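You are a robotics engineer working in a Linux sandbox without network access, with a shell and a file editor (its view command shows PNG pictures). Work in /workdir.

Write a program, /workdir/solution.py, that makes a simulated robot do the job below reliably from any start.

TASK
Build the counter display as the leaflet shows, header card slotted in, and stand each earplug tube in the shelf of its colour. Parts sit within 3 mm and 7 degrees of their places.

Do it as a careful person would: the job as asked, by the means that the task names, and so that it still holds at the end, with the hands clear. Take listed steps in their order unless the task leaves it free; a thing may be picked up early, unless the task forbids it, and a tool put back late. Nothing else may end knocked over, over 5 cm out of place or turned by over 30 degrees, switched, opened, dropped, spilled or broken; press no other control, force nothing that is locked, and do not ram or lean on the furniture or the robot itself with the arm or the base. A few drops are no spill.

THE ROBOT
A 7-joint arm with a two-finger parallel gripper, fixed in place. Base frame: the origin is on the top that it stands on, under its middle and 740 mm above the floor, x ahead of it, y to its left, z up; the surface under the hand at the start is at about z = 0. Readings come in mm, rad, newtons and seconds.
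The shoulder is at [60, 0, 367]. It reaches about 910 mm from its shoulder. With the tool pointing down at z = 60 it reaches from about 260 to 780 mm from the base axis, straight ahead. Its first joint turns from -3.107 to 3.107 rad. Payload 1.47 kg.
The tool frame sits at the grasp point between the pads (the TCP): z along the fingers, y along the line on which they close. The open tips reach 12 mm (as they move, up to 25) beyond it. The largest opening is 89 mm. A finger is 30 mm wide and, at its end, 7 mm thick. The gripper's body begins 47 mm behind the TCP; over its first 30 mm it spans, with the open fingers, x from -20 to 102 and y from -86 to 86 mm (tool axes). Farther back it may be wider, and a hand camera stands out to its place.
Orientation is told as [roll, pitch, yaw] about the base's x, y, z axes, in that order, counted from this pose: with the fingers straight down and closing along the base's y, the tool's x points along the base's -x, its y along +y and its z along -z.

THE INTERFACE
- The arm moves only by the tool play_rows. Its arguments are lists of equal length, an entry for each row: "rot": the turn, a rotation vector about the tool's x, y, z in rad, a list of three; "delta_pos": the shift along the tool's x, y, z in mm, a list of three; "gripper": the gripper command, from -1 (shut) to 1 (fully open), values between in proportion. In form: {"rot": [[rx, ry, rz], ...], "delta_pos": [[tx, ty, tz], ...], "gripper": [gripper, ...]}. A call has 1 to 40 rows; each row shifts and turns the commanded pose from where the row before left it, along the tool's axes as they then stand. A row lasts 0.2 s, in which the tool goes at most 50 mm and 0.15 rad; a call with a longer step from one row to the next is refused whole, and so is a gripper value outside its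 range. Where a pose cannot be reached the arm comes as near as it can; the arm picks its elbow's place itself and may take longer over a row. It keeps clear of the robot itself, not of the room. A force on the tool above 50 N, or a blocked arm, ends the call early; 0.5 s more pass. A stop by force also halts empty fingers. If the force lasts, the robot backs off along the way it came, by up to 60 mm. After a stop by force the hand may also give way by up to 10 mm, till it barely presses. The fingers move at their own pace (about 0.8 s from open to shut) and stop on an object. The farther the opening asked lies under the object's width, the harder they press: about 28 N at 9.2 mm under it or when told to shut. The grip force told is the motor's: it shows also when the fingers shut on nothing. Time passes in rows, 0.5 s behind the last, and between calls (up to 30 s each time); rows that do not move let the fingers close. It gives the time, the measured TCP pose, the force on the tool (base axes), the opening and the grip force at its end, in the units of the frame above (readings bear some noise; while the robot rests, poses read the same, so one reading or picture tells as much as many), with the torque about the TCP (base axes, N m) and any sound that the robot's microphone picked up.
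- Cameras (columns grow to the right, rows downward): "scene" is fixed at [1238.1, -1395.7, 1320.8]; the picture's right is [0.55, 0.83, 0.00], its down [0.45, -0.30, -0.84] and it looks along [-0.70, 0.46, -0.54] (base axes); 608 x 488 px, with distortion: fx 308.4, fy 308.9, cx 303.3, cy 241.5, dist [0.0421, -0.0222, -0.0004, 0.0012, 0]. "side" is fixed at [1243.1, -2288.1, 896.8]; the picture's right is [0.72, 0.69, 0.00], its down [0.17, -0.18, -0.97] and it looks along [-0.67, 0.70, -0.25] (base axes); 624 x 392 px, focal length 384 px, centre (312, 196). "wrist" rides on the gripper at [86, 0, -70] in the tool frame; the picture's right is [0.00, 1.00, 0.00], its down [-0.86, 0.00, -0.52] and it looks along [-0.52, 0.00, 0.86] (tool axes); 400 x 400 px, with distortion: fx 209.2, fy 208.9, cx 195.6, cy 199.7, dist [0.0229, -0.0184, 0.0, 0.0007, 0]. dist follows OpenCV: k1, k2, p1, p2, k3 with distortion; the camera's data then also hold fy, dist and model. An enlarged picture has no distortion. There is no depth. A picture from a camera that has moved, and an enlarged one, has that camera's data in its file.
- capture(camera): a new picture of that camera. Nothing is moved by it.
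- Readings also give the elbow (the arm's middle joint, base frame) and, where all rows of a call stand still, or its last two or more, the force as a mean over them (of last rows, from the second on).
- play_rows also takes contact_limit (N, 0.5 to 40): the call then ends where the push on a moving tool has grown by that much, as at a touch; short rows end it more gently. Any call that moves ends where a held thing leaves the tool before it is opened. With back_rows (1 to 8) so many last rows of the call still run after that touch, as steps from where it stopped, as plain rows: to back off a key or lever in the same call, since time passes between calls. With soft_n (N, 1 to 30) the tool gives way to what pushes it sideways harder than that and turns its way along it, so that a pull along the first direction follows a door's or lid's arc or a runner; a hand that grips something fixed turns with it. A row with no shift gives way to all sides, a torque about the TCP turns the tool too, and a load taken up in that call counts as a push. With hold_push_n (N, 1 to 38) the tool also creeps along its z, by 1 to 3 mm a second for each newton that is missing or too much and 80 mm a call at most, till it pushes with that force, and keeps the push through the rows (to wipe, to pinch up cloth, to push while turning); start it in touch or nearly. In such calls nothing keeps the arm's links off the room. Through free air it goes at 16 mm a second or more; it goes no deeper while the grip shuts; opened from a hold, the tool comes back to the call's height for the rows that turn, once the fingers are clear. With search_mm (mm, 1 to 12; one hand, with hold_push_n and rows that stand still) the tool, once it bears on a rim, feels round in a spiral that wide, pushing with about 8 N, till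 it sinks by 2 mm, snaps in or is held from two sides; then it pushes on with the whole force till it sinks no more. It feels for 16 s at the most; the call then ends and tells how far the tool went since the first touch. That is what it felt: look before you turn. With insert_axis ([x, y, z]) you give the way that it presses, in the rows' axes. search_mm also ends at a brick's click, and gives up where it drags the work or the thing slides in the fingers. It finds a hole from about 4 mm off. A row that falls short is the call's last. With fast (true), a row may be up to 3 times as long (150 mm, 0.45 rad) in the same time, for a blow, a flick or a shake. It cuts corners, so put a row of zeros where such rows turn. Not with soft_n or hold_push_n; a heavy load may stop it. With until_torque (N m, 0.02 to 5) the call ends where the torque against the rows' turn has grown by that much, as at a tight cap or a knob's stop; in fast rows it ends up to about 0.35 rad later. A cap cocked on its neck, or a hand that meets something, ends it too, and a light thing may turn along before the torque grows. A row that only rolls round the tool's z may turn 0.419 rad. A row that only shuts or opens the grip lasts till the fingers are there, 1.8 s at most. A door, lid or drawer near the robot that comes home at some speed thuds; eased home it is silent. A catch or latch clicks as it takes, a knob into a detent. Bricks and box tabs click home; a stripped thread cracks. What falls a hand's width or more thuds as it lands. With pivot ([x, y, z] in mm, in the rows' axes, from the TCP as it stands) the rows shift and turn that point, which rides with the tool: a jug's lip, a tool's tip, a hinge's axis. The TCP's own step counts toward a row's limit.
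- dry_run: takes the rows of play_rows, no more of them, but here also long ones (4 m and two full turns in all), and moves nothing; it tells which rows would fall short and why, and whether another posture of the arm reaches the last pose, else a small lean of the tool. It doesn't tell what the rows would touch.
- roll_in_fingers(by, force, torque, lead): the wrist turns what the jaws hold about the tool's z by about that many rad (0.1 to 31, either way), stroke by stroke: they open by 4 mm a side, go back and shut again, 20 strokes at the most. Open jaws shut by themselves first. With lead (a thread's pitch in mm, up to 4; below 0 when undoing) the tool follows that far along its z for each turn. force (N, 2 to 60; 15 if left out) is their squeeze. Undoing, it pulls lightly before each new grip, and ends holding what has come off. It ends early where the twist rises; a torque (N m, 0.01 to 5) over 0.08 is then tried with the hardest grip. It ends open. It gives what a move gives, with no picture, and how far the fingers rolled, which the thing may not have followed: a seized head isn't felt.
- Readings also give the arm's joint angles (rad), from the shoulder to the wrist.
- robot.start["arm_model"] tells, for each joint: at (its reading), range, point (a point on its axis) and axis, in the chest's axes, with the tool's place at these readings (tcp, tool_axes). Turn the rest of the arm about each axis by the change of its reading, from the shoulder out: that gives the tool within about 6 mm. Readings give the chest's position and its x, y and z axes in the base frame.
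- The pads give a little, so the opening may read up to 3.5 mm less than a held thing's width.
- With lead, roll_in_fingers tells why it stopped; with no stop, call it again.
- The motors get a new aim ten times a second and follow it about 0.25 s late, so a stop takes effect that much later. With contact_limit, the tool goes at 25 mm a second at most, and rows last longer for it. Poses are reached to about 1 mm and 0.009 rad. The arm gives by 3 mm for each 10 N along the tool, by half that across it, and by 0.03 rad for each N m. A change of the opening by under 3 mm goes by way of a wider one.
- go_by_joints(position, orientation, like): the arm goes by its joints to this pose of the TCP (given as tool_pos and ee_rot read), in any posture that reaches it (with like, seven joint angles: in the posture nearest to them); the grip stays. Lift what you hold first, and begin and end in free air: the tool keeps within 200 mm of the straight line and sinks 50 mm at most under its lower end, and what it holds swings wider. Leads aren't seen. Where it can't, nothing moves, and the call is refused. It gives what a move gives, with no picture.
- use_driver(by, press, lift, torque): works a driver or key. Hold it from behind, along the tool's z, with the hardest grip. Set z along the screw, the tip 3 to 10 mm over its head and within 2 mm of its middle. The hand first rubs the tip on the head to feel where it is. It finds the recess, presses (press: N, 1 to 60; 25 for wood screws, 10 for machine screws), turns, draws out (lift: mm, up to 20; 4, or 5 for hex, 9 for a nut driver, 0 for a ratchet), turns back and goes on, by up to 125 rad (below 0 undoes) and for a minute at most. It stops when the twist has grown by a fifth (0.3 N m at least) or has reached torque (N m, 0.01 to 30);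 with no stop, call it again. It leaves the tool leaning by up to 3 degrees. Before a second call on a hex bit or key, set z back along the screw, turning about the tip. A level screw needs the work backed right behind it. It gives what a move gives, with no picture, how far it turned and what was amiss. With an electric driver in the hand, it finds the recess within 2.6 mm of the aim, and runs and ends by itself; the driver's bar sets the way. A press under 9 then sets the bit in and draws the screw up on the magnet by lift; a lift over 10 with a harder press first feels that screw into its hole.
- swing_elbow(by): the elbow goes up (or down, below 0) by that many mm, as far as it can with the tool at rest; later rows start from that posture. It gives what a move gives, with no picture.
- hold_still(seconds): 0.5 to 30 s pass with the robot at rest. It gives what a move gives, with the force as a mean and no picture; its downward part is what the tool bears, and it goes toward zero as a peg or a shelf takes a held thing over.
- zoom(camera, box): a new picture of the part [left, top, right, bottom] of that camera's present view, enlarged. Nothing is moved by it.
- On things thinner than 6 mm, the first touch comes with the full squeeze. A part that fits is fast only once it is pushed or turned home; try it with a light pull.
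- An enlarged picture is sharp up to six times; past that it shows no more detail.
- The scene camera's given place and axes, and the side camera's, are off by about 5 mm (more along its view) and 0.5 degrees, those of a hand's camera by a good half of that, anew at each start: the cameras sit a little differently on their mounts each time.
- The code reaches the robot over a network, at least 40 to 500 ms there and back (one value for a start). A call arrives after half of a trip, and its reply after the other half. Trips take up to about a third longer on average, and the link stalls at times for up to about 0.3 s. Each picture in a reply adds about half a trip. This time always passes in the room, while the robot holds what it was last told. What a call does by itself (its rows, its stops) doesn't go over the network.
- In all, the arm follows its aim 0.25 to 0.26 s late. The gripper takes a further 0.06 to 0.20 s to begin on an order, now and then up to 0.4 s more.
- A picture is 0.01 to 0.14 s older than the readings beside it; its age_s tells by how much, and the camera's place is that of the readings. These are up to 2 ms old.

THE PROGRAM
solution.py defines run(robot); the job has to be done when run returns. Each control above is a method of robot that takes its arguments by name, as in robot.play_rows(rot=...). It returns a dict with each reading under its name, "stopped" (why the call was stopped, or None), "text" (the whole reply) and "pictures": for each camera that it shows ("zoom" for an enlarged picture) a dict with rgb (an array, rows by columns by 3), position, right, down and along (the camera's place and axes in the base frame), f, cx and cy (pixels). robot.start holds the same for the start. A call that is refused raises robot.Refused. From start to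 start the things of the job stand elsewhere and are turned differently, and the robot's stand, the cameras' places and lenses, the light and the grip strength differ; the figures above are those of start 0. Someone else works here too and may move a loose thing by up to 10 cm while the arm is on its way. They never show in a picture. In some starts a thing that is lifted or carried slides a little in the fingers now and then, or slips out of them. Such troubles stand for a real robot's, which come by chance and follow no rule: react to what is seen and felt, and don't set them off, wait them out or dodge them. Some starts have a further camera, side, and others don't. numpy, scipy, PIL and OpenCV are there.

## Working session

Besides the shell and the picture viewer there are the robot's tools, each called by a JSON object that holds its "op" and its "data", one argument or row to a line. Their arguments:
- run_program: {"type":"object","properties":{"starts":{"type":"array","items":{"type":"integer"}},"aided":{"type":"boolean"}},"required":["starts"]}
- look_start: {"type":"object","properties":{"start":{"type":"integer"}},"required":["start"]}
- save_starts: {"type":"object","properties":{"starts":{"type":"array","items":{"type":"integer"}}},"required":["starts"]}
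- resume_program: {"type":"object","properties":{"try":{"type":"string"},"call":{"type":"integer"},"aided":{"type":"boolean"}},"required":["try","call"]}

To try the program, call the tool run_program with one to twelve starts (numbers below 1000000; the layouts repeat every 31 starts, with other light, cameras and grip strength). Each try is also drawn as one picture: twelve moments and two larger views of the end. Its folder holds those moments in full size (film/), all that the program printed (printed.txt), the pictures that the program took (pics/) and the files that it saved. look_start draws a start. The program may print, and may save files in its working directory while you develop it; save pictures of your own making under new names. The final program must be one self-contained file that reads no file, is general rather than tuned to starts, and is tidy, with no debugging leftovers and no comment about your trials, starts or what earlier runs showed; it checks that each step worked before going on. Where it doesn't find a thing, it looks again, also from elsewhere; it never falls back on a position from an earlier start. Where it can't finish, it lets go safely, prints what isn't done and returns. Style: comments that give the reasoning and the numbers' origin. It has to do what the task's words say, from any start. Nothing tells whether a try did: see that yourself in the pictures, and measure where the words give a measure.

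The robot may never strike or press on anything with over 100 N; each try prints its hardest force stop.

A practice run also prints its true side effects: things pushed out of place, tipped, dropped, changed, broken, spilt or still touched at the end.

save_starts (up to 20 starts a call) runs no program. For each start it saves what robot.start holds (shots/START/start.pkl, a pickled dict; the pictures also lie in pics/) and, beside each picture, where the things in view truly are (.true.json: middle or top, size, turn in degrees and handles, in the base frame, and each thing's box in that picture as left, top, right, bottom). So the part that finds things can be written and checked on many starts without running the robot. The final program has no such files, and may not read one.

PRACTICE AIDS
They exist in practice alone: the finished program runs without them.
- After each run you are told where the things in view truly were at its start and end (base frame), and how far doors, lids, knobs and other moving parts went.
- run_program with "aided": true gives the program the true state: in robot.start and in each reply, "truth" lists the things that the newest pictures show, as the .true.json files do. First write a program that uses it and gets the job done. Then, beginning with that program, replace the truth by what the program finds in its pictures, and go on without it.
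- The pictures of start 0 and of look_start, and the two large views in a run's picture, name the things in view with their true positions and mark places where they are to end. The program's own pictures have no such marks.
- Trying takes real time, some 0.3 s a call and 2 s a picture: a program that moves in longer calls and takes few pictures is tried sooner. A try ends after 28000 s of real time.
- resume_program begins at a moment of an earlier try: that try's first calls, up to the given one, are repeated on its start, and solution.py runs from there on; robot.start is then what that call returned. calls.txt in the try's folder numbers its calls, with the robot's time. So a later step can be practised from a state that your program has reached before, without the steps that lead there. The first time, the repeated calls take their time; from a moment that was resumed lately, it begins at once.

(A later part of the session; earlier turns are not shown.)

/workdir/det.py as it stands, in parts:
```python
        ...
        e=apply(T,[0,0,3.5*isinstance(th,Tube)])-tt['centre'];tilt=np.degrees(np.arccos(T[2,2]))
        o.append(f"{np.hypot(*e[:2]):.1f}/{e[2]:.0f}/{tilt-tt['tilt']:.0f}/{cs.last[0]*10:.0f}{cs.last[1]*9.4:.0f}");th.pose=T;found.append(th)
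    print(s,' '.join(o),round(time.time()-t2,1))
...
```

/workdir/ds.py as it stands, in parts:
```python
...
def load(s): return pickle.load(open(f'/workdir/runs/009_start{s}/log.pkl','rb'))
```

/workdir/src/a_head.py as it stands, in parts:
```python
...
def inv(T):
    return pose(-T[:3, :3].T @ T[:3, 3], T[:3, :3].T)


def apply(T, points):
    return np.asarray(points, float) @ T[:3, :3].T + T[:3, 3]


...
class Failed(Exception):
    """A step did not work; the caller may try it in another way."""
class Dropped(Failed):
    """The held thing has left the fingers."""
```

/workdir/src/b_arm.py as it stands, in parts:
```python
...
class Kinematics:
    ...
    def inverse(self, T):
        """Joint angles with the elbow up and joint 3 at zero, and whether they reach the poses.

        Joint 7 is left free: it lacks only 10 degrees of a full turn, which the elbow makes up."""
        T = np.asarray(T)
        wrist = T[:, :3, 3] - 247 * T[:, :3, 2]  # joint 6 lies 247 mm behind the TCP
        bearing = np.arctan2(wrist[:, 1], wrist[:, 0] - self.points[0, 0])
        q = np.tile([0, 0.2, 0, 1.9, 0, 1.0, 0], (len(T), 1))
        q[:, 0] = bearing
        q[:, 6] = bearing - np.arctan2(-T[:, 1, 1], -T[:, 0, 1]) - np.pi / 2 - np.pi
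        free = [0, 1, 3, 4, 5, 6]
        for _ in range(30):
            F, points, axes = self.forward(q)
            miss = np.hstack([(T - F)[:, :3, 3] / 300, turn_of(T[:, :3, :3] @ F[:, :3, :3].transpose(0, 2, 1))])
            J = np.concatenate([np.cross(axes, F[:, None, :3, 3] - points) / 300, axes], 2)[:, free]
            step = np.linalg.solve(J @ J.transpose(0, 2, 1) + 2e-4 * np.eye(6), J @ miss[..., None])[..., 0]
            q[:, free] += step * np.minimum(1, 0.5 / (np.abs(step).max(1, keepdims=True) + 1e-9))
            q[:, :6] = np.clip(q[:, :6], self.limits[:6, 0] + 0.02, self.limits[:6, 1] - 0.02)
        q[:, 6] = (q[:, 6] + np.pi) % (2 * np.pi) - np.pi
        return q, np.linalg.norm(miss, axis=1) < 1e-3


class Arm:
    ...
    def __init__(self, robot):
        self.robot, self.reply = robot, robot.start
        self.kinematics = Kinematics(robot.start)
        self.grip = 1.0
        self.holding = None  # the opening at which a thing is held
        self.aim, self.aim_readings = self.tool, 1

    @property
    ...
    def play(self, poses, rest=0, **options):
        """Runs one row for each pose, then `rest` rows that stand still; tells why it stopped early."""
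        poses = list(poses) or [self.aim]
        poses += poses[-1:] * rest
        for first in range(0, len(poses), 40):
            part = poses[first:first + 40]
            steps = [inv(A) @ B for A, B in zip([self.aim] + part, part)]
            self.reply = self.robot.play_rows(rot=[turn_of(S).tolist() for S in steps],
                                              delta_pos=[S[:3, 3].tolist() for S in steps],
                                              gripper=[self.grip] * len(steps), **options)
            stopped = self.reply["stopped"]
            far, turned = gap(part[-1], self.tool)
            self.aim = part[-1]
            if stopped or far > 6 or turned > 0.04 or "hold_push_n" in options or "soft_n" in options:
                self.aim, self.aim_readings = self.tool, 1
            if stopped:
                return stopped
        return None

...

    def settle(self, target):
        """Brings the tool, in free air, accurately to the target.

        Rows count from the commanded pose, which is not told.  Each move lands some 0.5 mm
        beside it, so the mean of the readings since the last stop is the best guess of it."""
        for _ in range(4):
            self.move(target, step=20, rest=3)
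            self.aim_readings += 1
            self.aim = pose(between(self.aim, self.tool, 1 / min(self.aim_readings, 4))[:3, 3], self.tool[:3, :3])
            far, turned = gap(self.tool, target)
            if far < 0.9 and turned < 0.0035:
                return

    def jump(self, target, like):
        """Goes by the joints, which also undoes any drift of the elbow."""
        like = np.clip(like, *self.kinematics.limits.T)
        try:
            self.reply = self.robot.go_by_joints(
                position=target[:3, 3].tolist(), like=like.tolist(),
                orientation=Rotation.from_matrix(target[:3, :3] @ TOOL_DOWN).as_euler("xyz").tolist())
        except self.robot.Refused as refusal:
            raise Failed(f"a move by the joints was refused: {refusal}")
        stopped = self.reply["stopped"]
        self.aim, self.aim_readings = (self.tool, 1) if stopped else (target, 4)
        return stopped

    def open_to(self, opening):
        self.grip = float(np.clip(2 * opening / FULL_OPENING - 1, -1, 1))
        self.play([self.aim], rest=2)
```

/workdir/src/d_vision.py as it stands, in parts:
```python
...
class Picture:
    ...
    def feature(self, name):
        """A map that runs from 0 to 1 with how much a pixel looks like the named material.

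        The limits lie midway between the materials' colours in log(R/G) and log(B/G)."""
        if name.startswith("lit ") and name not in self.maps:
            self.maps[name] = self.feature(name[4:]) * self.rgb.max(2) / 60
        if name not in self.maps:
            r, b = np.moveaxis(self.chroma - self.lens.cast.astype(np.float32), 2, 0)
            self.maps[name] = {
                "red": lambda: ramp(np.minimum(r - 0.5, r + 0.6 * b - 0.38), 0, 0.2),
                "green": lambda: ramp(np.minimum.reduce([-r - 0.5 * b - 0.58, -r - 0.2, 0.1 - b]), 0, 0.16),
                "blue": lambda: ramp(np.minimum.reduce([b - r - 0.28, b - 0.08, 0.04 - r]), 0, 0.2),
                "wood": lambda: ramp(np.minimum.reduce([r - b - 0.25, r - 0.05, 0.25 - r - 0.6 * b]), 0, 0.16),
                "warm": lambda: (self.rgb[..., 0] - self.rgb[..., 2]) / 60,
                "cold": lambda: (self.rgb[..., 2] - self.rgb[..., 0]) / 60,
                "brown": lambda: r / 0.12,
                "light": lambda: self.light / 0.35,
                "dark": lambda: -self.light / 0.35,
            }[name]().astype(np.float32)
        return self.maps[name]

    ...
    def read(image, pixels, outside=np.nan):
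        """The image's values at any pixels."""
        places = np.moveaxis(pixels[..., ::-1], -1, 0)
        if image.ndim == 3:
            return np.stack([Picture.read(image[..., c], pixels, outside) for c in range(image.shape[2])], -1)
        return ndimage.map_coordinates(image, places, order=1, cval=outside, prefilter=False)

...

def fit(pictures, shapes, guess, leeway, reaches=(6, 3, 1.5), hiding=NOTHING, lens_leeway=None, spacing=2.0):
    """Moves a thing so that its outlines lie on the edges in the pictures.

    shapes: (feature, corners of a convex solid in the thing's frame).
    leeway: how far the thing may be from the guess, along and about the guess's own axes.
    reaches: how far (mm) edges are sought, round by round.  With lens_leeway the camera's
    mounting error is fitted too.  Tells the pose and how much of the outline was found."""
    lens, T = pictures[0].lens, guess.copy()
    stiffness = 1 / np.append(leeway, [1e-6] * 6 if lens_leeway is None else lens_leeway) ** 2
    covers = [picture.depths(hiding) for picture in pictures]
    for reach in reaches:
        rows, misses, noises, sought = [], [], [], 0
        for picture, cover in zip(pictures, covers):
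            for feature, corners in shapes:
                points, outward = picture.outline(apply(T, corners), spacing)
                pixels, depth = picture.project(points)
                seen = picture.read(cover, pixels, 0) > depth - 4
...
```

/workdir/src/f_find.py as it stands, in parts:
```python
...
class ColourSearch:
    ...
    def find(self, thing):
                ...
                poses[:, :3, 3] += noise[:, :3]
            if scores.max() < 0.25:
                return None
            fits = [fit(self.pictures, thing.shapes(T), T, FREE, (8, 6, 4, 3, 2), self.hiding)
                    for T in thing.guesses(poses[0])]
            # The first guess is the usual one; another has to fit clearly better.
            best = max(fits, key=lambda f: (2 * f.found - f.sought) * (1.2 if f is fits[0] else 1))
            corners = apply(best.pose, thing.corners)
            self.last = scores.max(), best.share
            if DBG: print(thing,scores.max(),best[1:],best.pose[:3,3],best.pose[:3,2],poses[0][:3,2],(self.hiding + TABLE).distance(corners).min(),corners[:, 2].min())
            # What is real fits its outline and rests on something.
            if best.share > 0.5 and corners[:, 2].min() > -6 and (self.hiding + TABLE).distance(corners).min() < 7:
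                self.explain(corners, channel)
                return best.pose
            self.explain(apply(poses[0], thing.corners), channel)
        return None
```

{"op": "run_program", "data": {
  "starts": [23],
  "aided": true
}}

```text
start 23: the program crashed; ended at 209 s after 94 calls; force stops 0; side effects: none; picture: runs/010_start23/film.png
truly, at the start (base frame, mm): stepped side middle [170.0, 280.0, 76.0], turned 0.0 degrees; stepped side middle [250.0, 280.0, 76.0], turned 0.0 degrees; display shelf middle [645.0, 310.0, 19.0], turned 0.0 degrees; earplug tube middle [787.0, 176.0, 27.0], turned -121.0 degrees; earplug tube middle [105.0, 354.0, 38.0], turned 112.0 degrees; earplug tube middle [295.0, 349.0, 38.0], turned 106.0 degrees; display shelf middle [645.0, 380.0, 19.0], turned 0.0 degrees; earplug tube middle [184.0, 170.0, 38.0], turned 0.0 degrees; earplug tube middle [689.0, 120.0, 27.0], turned 82.0 degrees; earplug tube middle [719.0, 170.0, 38.0], turned 153.0 degrees; display shelf middle [645.0, 240.0, 19.0], turned 0.0 degrees; earplug tube middle [345.0, 131.0, 27.0], turned 78.0 degrees; earplug tube middle [289.0, 269.0, 38.0], turned 101.0 degrees; earplug tube middle [770.0, 85.0, 27.0], turned 76.0 degrees; header card middle [210.0, 392.0, 51.0], turned 0.0 degrees; display plinth middle [420.0, 280.0, 19.0], turned 0.0 degrees
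truly, at the end (base frame, mm): stepped side middle [345.0, 282.0, 81.0], turned 0.0 degrees; stepped side middle [495.0, 282.0, 81.0], turned 0.0 degrees; display shelf middle [421.0, 235.0, 47.0], turned 0.0 degrees; earplug tube middle [787.0, 176.0, 27.0], turned -121.0 degrees; earplug tube middle [105.0, 354.0, 38.0], turned 112.0 degrees; earplug tube middle [295.0, 349.0, 38.0], turned 106.0 degrees; display shelf middle [421.0, 274.0, 72.0], turned 0.0 degrees; earplug tube middle [184.0, 170.0, 38.0], turned 0.0 degrees; earplug tube middle [382.0, 235.0, 70.0], turned 80.0 degrees; earplug tube middle [719.0, 170.0, 38.0], turned 153.0 degrees; display shelf middle [421.0, 312.0, 97.0], turned 0.0 degrees; earplug tube middle [345.0, 131.0, 27.0], turned 78.0 degrees; earplug tube middle [289.0, 269.0, 38.0], turned 101.0 degrees; earplug tube middle [770.0, 85.0, 27.0], turned 76.0 degrees; header card middle [420.0, 338.0, 134.0], turned 0.0 degrees; display plinth middle [421.0, 281.0, 19.0], turned 0.0 degrees
allow a turn about the tool's z of"]
S (1, 1)
  soft [2.6 1.7 0.5] [ 0.  3. -2.] F [-0.9 -2.4 10.6] dt 5.0 [] ["joints allow a turn about the tool's z of"]
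  still [2.7 1.9 0.5] [ 0.  3. -2.] F [ 0.4 -1.8  9.3] dt 6.3 [] ['mean force', "joints allow a turn about the tool's z of"]
S (0.9, 0.9)
  soft [2.4 0.8 3.2] [7. 2. 4.] F [-1.  -0.6  1.1] dt 3.2 ['stopped in row 13: the force on the tool changed b'] ["joints allow a turn about the tool's z of", 'stopped in row 13']
  search [ 4.2 -0.6  1.7] [ 17.   7. -23.] F [-3.5  2.9  7.3] dt 20.4 ['the tool went since the first touch: [1.3, -1.3, -1.3]'] ['mean force', "joints allow a turn about the tool's z of", 'the tool went since the first touch']
  still [ 4.3 -0.9  1.7] [ 16.   9. -21.] F [-4.1  2.8  6.9] dt 21.7 [] ['mean force', "joints allow a turn about the tool's z of"]
Traceback (most recent call last):
  File "solution.py", line 201, in jump
    self.reply = self.robot.go_by_joints(
                 ~~~~~~~~~~~~~~~~~~~~~~~^
Refused: it found no way there; nothing moved

During handling of the above exception, another exception occurred:

Traceback (most recent call last):
  File "solution.py", line 251, in run
    fetch([350,-195,50],0,30,[0,-46,93],0,12,(2,2),'F',270)
    ~~~~~^^^^^^^^^^^^^^^^^^^^^^^^^^^^^^^^^^^^^^^^^^^^^^^^^^
  File "solution.py", line 225, in fetch
    go(G([p[0],p[1],up],hd));go(G(np.add(p,[0,0,40]),hd))
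    ~~^^^^^^^^^^^^^^^^^^^^^^
  File "solution.py", line 218, in go
    def go(T): a.jump(T,a.kinematics.inverse([T])[0][0])
               ~~~~~~^^^^^^^^^^^^^^^^^^^^^^^^^^^^^^^^^^^
  File "solution.py", line 205, in jump
    raise Failed(f"a move by the joints was refused: {refusal}")
<run_path>.Failed: a move by the joints was refused: it found no way there; nothing moved
```

```bash
cd /workdir && sed 's/"joints allow a turn about the tool.s z of"//' runs/010_start23/printed.txt | head -28 | cut -c1-700
```

```text
{'stopped': None, 'text': 'every row is in reach', 'every row is in reach': '', 'truth': [{'name': 'stepped side', 'centre': [170.0, 280.0, 76.0], 'size': [5.0, 130.0, 130.0], 'yaw': 0.0, 'tilt': 0, 'foot_top_z': [11.0, 141.0]}, {'name': 'stepped side', 'centre': [250.0, 280.0, 76.0], 'size': [5.0, 130.0, 130.0], 'yaw': 0.0, 'tilt': 0, 'foot_top_z': [11.0, 141.0]}, {'name': 'display shelf', 'centre': [645.0, 310.0, 19.0], 'size': [180.0, 34.0, 15.0], 'yaw': 0.0, 'tilt': 0, 'foot_top_z': [11.0, 26.0]}, {'name': 'earplug tube', 'centre': [787.0, 176.0, 27.0], 'size': [18.0, 18.0, 54.0], 'yaw': -121.0, 'tilt': 0, 'foot_top_z': [0.0, 54.0]}, {'name': 'earplug tube', 'centre': [105.0, 354.0, 38.0
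S0 (0.9, 0.9)
  soft [ 1.3 -0.1  7.6] [-7. -9. -1.] F [-1.  -1.1  0.9] dt 2.6 ['stopped in row 10: the force on the tool changed b'] [, 'stopped in row 10']
  search [ 1.2  0.  -0.6] [-10.  -4.  -1.] F [-0.9 -1.2  0.6] dt 5.8 ['the tool went since the first touch: [-0.9, 0.5, -7.7]', 'stopped in row 3: it sank and bears again, or is held from two sides; the commanded pose is now the measured one'] ['mean force', , 'the tool went since the first touch', 'stopped in row 3']
  still [ 1.4  0.1 -0.5] [-9. -5. -1.] F [-0.5 -0.4 -0.3] dt 7.0 [] ['mean force', ]
F (2, 1.5)
  touch [1.3 1.8 9.9] [-2.  0. -2.] F [-0.7  1.2 -0.8] dt 2.0 ['stopped in row 7: the force on the tool changed by'] [, 'stopped in row 7']
  search [0.4 0.4 0.6] [10.  2.  4.] F [-1.  -0.4 -0.6] dt 5.3 ['the tool went since the first touch: [-1.2, -1.8, -9.5]', 'stopped in row 3: it sank and bears again, or is held from two sides; the commanded pose is now the measured one'] ['mean force', , 'the tool went since the first touch', 'stopped in row 3']
  still [0.4 0.5 0.6] [8. 2. 4.] F [-0.4 -1.9  0.6] dt 6.6 [] ['mean force', ]
S (1.5, 1.5)
  soft [ 3.3  1.4 11.9] [ 3. -2. -2.] F [-0.3  0.   0.6] dt 2.4 ['stopped in row 10: the force on the tool changed b'] [, 'stopped in row 10']
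  search [-1.5  0.2 -2.4] [ 0. -2.  5.] F [-0.6  0.2  1.5] dt 17.5 ['the tool went since the first touch: [-5.7, -1.3, -14.3]', 'stopped in row 3: it sank and bears again, or is held from two sides; the commanded pose is now the measured one'] ['mean force', , 'the tool went since the first touch', 'stopped in row 3']
  still [-1.4  0.3 -2.4] [ 0. -1.  7.] F [-0.4 -0.1  0.2] dt 18.8 [] ['mean force', ]
F (2.5, 2)
  touch [ 2.7  1.9 10.2] [ 2. -2.  2.] F [ 0.4 -1.2  0.6] dt 2.2 ['stopped in row 8: the force on the tool changed by'] [, 'stopped in row 8']
  search [ 3.3  1.2 -1.1] [ -2.   4. -11.] F [-0.1 -1.   0.7] dt 5.2 ['the tool went since the first touch: [-0.2, -1.5, -10.9]', 'stopped in row 3: it sank and bears again, or is held from two sides; the commanded pose is now the measured one'] ['mean force', , 'the tool went since the first touch', 'stopped in row 3']
  still [ 3.3  1.2 -1.1] [ -2.   4. -11.] F [-0.3  0.  -0.4] dt 6.5 [] ['mean force', ]
H (1.5, 1.5)
  touch [ 2.3  1.8 -1. ] [-4.  0. -2.] F [ 0.1 -0.2  0.3] dt 3.6 ['stopped in row 14: the force on the tool changed b'] [, 'stopped in row 14']
  hold [ 4.   2.  -1.1] [ 0.  0. -0.] F [-0.3 -2.4  9.7] dt 8.4 [] ['mean force', ]
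  still [ 4.   2.  -1.1] [ 0.  2. -0.] F [-0.2 -1.8  9.5] dt 9.7 [] ['mean force', ]
S (1, 1)
  soft [2.6 1.7 0.5] [ 0.  3. -2.] F [-0.9 -2.4 10.6] dt 5.0 [] []
  still [2.7 1.9 0.5] [ 0.  3. -2.] F [ 0.4 -1.8  9.3] dt 6.3 [] ['mean force', ]
S (0.9, 0.9)
  soft [2.4 0.8 3.2] [7. 2. 4.] F [-1.  -0.6  1.1] dt 3.2 ['stopped in row 13: the force on the tool changed b'] [, 'stopped in row 13']
  search [ 4.2 -0.6  1.7] [ 17.   7. -23.] F [-3.5  2.9  7.3] dt 20.4 ['the tool went since the first touch: [1.3, -1.3, -1.3]'] ['mean force', , 'the tool went since the first touch']
  still [ 4.3 -0.9  1.7] [ 16.   9. -21.] F [-4.1  2.8  6.9] dt 21.7 [] ['mean force', ]
```

```bash
cd /workdir && ls runs/010_start23 runs/009_start31/pics | head -20; df -h /workdir | tail -1; python3 -c "
import pickle,numpy as np
s=pickle.load(open('shots/0/start.pkl','rb'));print(np.array(s['arm_model']['range']).T)"; cat runs/009_start31/pics/*zoom.json | head -c 500
python3 - <<'E'
s=open('/workdir/src/b_arm.py').read()
a=s.index('    def settle(self');b=s.index('    def jump(self')
s=s[:a]+s[b:]
s=s.replace('''        self.holding = None  # the opening at which a thing is held
        self.aim, self.aim_readings = self.tool, 1
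''','''        self.holding = None   # the width of the thing in the fingers
        self.aim = self.tool  # the commanded pose, from which rows count
''')
s=s.replace('''            if stopped or far > 6 or turned > 0.04 or "hold_push_n" in options or "soft_n" in options:
                self.aim, self.aim_readings = self.tool, 1
''','''            if stopped or far > 6 or turned > 0.04 or "hold_push_n" in options:
                self.aim = self.tool
            self.check_hold()
''')
s=s.replace('''        self.aim, self.aim_readings = (self.tool, 1) if stopped else (target, 4)
        return stopped
''','''        self.aim = self.tool if stopped else target
        self.check_hold()
        if stopped:
            raise Failed(f"a move was stopped: {stopped}")

    def check_hold(self):
        if self.holding and self.opening < 0.4 * self.holding:
            self.holding = None
            raise Dropped("it slipped out of the fingers")
''')
s=s.replace('''        """Goes by the joints, which also undoes any drift of the elbow."""''','''        """Goes by the joints: this lands more exactly than rows and undoes any drift of the elbow."""''')
s=s.replace('''    def open_to(self, opening):
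''','''    def open_to(self, opening):
        self.holding = None
''')
s=s.replace('''        """Joint angles with the elbow up and joint 3 at zero, and whether they reach the poses.

        Joint 7 is left free: it lacks only 10 degrees of a full turn, which the elbow makes up."""''','''        """Joint angles with the elbow up and joint 3 at zero, and whether they reach the poses."""''')
s=s.replace('''        return q, np.linalg.norm(miss, axis=1) < 1e-3''','''        return q, (np.linalg.norm(miss, axis=1) < 1e-3) & (np.abs(q[:, 6]) < self.limits[6, 1] - 0.04)''')
open('/workdir/src/b_arm.py','w').write(s)
s=open('/workdir/src/d_vision.py').read()
s=s.replace("self.feature(name[4:]) * self.rgb.max(2) / 60","self.feature(name[4:]) * np.maximum(self.rgb.max(2) / 60, 0.6)")
s=s.replace('''def fit(pictures, shapes, guess, leeway, reaches=(6, 3, 1.5), hiding=NOTHING, lens_leeway=None, spacing=2.0):''','''def fit(pictures, shapes, guess, leeway, reaches=(6, 3, 1.5), hiding=NOTHING, lens_leeway=None, spacing=2.0,
        about=None):''')
s=s.replace('''    leeway: how far the thing may be from the guess, along and about the guess's own axes.''','''    leeway: how far the thing may be from the guess, along and about its own axes or those of `about`.''')
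s=s.replace('''    lens, T = pictures[0].lens, guess.copy()
''','''    if about is not None:
        local = inv(about) @ guess
        result = fit(pictures, [(f, apply(local, c)) for f, c in shapes], about, leeway, reaches, hiding, None, spacing)
        return result._replace(pose=result.pose @ local)
    lens, T = pictures[0].lens, guess.copy()
''')
open('/workdir/src/d_vision.py','w').write(s)
s=open('/workdir/src/f_find.py').read()
s=''.join(l for l in s.splitlines(True) if 'if DBG' not in l and 'self.last' not in l)
open('/workdir/src/f_find.py','w').write(s)
E
sed -i 's#/{cs.last\[0\]\*10:.0f}{cs.last\[1\]\*9.4:.0f}##' det.py
```

```text
runs/009_start31/pics:
000_scene.json
000_scene.png
000_side.json
000_side.png
000_wrist.json
000_wrist.png
005_zoom.json
005_zoom.png
008_zoom.json
008_zoom.png
012_zoom.json
012_zoom.png
016_zoom.json
016_zoom.png
019_zoom.json
019_zoom.png
023_zoom.json
023_zoom.png
026_zoom.json
/dev/vda        252G  1.8G   80G   3% /
[[-3.05433 -2.02458 -3.05433 -0.05236 -3.05433 -1.65806 -3.05433]
 [ 3.05433  2.05949  3.05433  3.15905  3.05433  3.10669  3.05433]]
{"position": [343.8, 240.3, 502.6], "right": [0.6446, -0.7646, -0.0009], "down": [-0.7639, -0.644, 0.0426], "along": [-0.0331, -0.0267, -0.999], "f": 203.8, "cx": 195.7, "cy": 199.5, "age_s": 0.023}{"position": [431.0, 0.8, 502.5], "right": [0.0032, -1.0, -0.0007], "down": [-0.9992, -0.0032, 0.0386], "along": [-0.0386, 0.0005, -0.9992], "f": 203.8, "cx": 195.7, "cy": 199.5, "age_s": 0.027}{"position": [344.2, -239.8, 502.1], "right": [-0.643, -0.7659, -0.0005], "down": [-0.7651, 0.6422, 0.0465],
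```

```bash
cd /workdir && ls src && grep -n "check_hold\|def settle\|limits\[6" src/b_arm.py; grep -n "about" src/d_vision.py; grep -c "DBG" src/f_find.py
```

```text
a_head.py
b_arm.py
c_boxes.py
d_vision.py
e_parts.py
f_find.py
t1.py
t2.py
t3.py
t4.py
52:        return q, (np.linalg.norm(miss, axis=1) < 1e-3) & (np.abs(q[:, 6]) < self.limits[6, 1] - 0.04)
96:            self.check_hold()
125:        self.check_hold()
129:    def check_hold(self):
129:        about=None):
133:    leeway: how far the thing may be from the guess, along and about its own axes or those of `about`.
136:    if about is not None:
137:        local = inv(about) @ guess
138:        result = fit(pictures, [(f, apply(local, c)) for f, c in shapes], about, leeway, reaches, hiding, None, spacing)
0
```

```bash
cd /workdir && ls && wc -l src/* && cat src/a_head.py src/b_arm.py src/c_boxes.py
```

```text
det.py
dev.py
ds.py
lib0.py
mont.py
ortho.py
pics
runs
shots
solution.py
src
start0
tab.py
v
   69 src/a_head.py
  139 src/b_arm.py
   71 src/c_boxes.py
  182 src/d_vision.py
  120 src/e_parts.py
  148 src/f_find.py
   43 src/t1.py
   54 src/t2.py
   40 src/t3.py
   38 src/t4.py
  904 total
"""Builds the counter display and fills it with the earplug tubes."""
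import collections
import itertools

import cv2
import numpy as np
from scipy import ndimage
from scipy.optimize import least_squares, minimize
from scipy.spatial.transform import Rotation

# ---------------------------------------------------------------------------
# Geometry helpers.  Lengths are mm, angles rad; a pose is a 4 x 4 matrix.
# ---------------------------------------------------------------------------
EX, EY, EZ = np.eye(3)
TOOL_DOWN = np.diag([-1.0, 1.0, -1.0])  # the tool's axes at roll = pitch = yaw = 0


def turn(vector):
    return Rotation.from_rotvec(vector).as_matrix()


def turn_of(matrix):
    return Rotation.from_matrix(matrix[..., :3, :3]).as_rotvec()


def pose(place=(0, 0, 0), axes=np.eye(3)):
    T = np.eye(4)
    T[:3, :3], T[:3, 3] = axes, place
    return T


def inv(T):
    return pose(-T[:3, :3].T @ T[:3, 3], T[:3, :3].T)


def apply(T, points):
    return np.asarray(points, float) @ T[:3, :3].T + T[:3, 3]


def shifted(T, by):
    return pose(T[:3, 3] + by, T[:3, :3])


def unit(v):
    return v / np.maximum(np.linalg.norm(v, axis=-1, keepdims=True), 1e-9)


def gap(A, B):
    """Distance and angle between two poses."""
    return np.linalg.norm(A[:3, 3] - B[:3, 3]), np.linalg.norm(turn_of(inv(A) @ B))


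def between(A, B, share):
    return pose(A[:3, 3] + share * (B[:3, 3] - A[:3, 3]), A[:3, :3] @ turn(share * turn_of(inv(A) @ B)))


def tool_axes(heading, tilt=0.0, roll=0.0):
    """Fingers down with the camera's side towards `heading`; tilt > 0 raises the camera's side."""
    return turn(EZ * (heading + np.pi)) @ turn(EY * tilt) @ turn(EX * roll) @ TOOL_DOWN


class Failed(Exception):
    """A step did not work; the caller may try it in another way."""


class Dropped(Failed):
    """The held thing has left the fingers."""


# ---------------------------------------------------------------------------
# The arm
# ---------------------------------------------------------------------------
FULL_OPENING = 89.0


def tip_reach(opening):
    """How far the tips stand beyond the TCP: they swing on 55 mm links, from 12 mm to 25 mm."""
    return np.sqrt(55.0 ** 2 - (opening / 2 - 9.0) ** 2) - 30.0


class Kinematics:
    """The arm's model from robot.start, for many poses at once."""

    def __init__(self, start):
        model, chest = start["arm_model"], np.array(start["chest position"], float)
        self.zero, self.limits = np.array(model["at"]), np.array(model["range"])
        self.points, self.axes = np.array(model["point"]) + chest, unit(np.array(model["axis"]))
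        self.tool = pose(np.array(model["tcp"]) + chest,
                         Rotation.from_matrix(np.array(model["tool_axes"]).T).as_matrix())

    def forward(self, q):
        """Tool poses, and each joint's point and axis, for rows of joint angles."""
        R, t = np.tile(np.eye(3), (len(q), 1, 1)), np.zeros((len(q), 3))
        points, axes = [], []
        for i in range(7):
            points.append(R @ self.points[i] + t)
            axes.append(R @ self.axes[i])
            R = R @ turn(np.outer(q[:, i] - self.zero[i], self.axes[i]))
            t = points[-1] - R @ self.points[i]
        T = np.tile(np.eye(4), (len(q), 1, 1))
        T[:, :3, :3], T[:, :3, 3] = R, t
        return T @ self.tool, np.stack(points, 1), np.stack(axes, 1)

    def inverse(self, T):
        """Joint angles with the elbow up and joint 3 at zero, and whether they reach the poses."""
        T = np.asarray(T)
        wrist = T[:, :3, 3] - 247 * T[:, :3, 2]  # joint 6 lies 247 mm behind the TCP
        bearing = np.arctan2(wrist[:, 1], wrist[:, 0] - self.points[0, 0])
        q = np.tile([0, 0.2, 0, 1.9, 0, 1.0, 0], (len(T), 1))
        q[:, 0] = bearing
        q[:, 6] = bearing - np.arctan2(-T[:, 1, 1], -T[:, 0, 1]) - np.pi / 2 - np.pi
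        free = [0, 1, 3, 4, 5, 6]
        for _ in range(30):
            F, points, axes = self.forward(q)
            miss = np.hstack([(T - F)[:, :3, 3] / 300, turn_of(T[:, :3, :3] @ F[:, :3, :3].transpose(0, 2, 1))])
            J = np.concatenate([np.cross(axes, F[:, None, :3, 3] - points) / 300, axes], 2)[:, free]
            step = np.linalg.solve(J @ J.transpose(0, 2, 1) + 2e-4 * np.eye(6), J @ miss[..., None])[..., 0]
            q[:, free] += step * np.minimum(1, 0.5 / (np.abs(step).max(1, keepdims=True) + 1e-9))
            q[:, :6] = np.clip(q[:, :6], self.limits[:6, 0] + 0.02, self.limits[:6, 1] - 0.02)
        q[:, 6] = (q[:, 6] + np.pi) % (2 * np.pi) - np.pi
        return q, (np.linalg.norm(miss, axis=1) < 1e-3) & (np.abs(q[:, 6]) < self.limits[6, 1] - 0.04)


class Arm:
    """Moves the tool to poses in the base frame and keeps the newest readings."""

    def __init__(self, robot):
        self.robot, self.reply = robot, robot.start
        self.kinematics = Kinematics(robot.start)
        self.grip = 1.0
        self.holding = None   # the width of the thing in the fingers
        self.aim = self.tool  # the commanded pose, from which rows count

    @property
    def tool(self):
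        return pose(self.reply["tool_pos"], Rotation.from_euler("xyz", self.reply["ee_rot"]).as_matrix() @ TOOL_DOWN)

    @property
    def joints(self):
        return np.array(self.reply["joint angles"], float)

    @property
    def opening(self):
        return self.reply["opening"]

    @property
    def force(self):
        return np.array(self.reply["force"], float)

    def play(self, poses, rest=0, **options):
        """Runs one row for each pose, then `rest` rows that stand still; tells why it stopped early."""
        poses = list(poses) or [self.aim]
        poses += poses[-1:] * rest
        for first in range(0, len(poses), 40):
            part = poses[first:first + 40]
            steps = [inv(A) @ B for A, B in zip([self.aim] + part, part)]
            self.reply = self.robot.play_rows(rot=[turn_of(S).tolist() for S in steps],
                                              delta_pos=[S[:3, 3].tolist() for S in steps],
                                              gripper=[self.grip] * len(steps), **options)
            stopped = self.reply["stopped"]
            far, turned = gap(part[-1], self.tool)
            self.aim = part[-1]
            if stopped or far > 6 or turned > 0.04 or "hold_push_n" in options:
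                self.aim = self.tool
            self.check_hold()
            if stopped:
                return stopped
        return None

    def steps(self, waypoints, step=40.0):
        """Rows along straight lines, within the 50 mm and 0.15 rad that a row may take."""
        rows, here = [], self.aim
        for there in waypoints:
            far, turned = gap(here, there)
            count = max(1, int(np.ceil(max(far / step, turned / 0.13))))
            rows += [between(here, there, (i + 1) / count) for i in range(count)]
            here = there
        return rows

    def move(self, *waypoints, step=40.0, rest=0, **options):
        return self.play(self.steps(waypoints, step), rest, **options)

    def jump(self, target, like):
        """Goes by the joints: this lands more exactly than rows and undoes any drift of the elbow."""
        like = np.clip(like, *self.kinematics.limits.T)
        try:
            self.reply = self.robot.go_by_joints(
                position=target[:3, 3].tolist(), like=like.tolist(),
                orientation=Rotation.from_matrix(target[:3, :3] @ TOOL_DOWN).as_euler("xyz").tolist())
        except self.robot.Refused as refusal:
            raise Failed(f"a move by the joints was refused: {refusal}")
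        stopped = self.reply["stopped"]
        self.aim = self.tool if stopped else target
        self.check_hold()
        if stopped:
            raise Failed(f"a move was stopped: {stopped}")

    def check_hold(self):
        if self.holding and self.opening < 0.4 * self.holding:
            self.holding = None
            raise Dropped("it slipped out of the fingers")

    def open_to(self, opening):
        self.holding = None
        self.grip = float(np.clip(2 * opening / FULL_OPENING - 1, -1, 1))
        self.play([self.aim], rest=2)


# ---------------------------------------------------------------------------
# Solids.  Everything that can be touched or can hide something is a set of boxes.
# ---------------------------------------------------------------------------
SIGNS = np.array(list(itertools.product((-1.0, 1.0), repeat=3)))


class Boxes:
    def __init__(self, poses, halves):
        self.poses, self.halves = np.reshape(poses, (-1, 4, 4)), np.reshape(halves, (-1, 3))

    @staticmethod
    def of(*spans):
        """From (x0, x1, y0, y1, z0, z1) for each box."""
        spans = np.reshape(spans, (-1, 3, 2)).astype(float)
        return Boxes([pose(s.mean(1)) for s in spans], np.abs(spans[..., 1] - spans[..., 0]) / 2)

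    def at(self, T):
        return Boxes(T @ self.poses, self.halves)

    def grown(self, by):
        return Boxes(self.poses, self.halves + by)

    def __add__(self, other):
        return Boxes(np.concatenate([self.poses, other.poses]), np.concatenate([self.halves, other.halves]))

    def corners(self):
        return np.array([apply(T, SIGNS * half) for T, half in zip(self.poses, self.halves)])

    def distance(self, points):
        """From each point to each box; below zero inside."""
        local = np.einsum("nji,...nj->...ni", self.poses[:, :3, :3], points[..., None, :] - self.poses[:, :3, 3])
        over = np.abs(local) - self.halves
        return np.linalg.norm(np.maximum(over, 0), axis=-1) + np.minimum(over.max(-1), 0)

    def clearance(self, placements, others, enough=30.0):
        """The least gap to the other boxes for each placement of these, by separating axes."""
        poses = np.asarray(placements)[:, None] @ self.poses
        radius = np.linalg.norm(self.halves, axis=1)[:, None]
        k, m, n = np.nonzero(others.distance(poses[..., :3, 3]) - radius < enough)
        A, B = poses[k, m, :3, :3].transpose(0, 2, 1), others.poses[n, :3, :3].transpose(0, 2, 1)
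        axes = unit(np.concatenate([A, B, np.cross(A[:, :, None], B[:, None]).reshape(-1, 9, 3)], 1))
        apart = (np.abs(axes @ (poses[k, m, :3, 3] - others.poses[n, :3, 3])[..., None])
                 - np.abs(axes @ A.transpose(0, 2, 1)) @ self.halves[m, :, None]
                 - np.abs(axes @ B.transpose(0, 2, 1)) @ others.halves[n, :, None])[..., 0]
        apart[np.linalg.norm(axes, axis=2) < 0.5] = -np.inf  # parallel edges give no axis
        least = np.full(len(poses), enough)
        np.minimum.at(least, k, apart.max(1))
        return least


NOTHING = Boxes([], [])


def finger_boxes(opening):
    """Pads and links in the tool's frame, as measured in the cameras' pictures."""
    inner, tip = opening / 2, tip_reach(opening)
    return Boxes.of(*[(-half, half, side * inner, side * (inner + thick), tip - low, tip - high)
                      for side in (-1, 1)
                      for half, thick, low, high in ((15.5, 7.5, 0, 39), (9, 15, 8, 40), (14, 20, 38, 53),
                                                     (14, 34, 53, 66), (15, max(42, 68 - inner), 63, 100))])


# The gripper's body, the box at its back, the camera with its stalk, and the wrist.
HAND_BODY = Boxes.of((-27, 27, -53, 53, -47, -85), (-40, 40, -56, 56, -85, -180), (-58, -30, -30, 30, -83, -123),
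                     (72, 108, -18, 18, -60, -100), (30, 92, -13, 13, -88, -138), (-46, 46, -46, 46, -180, -295))


def hand_boxes(opening):
    return finger_boxes(opening) + HAND_BODY
```

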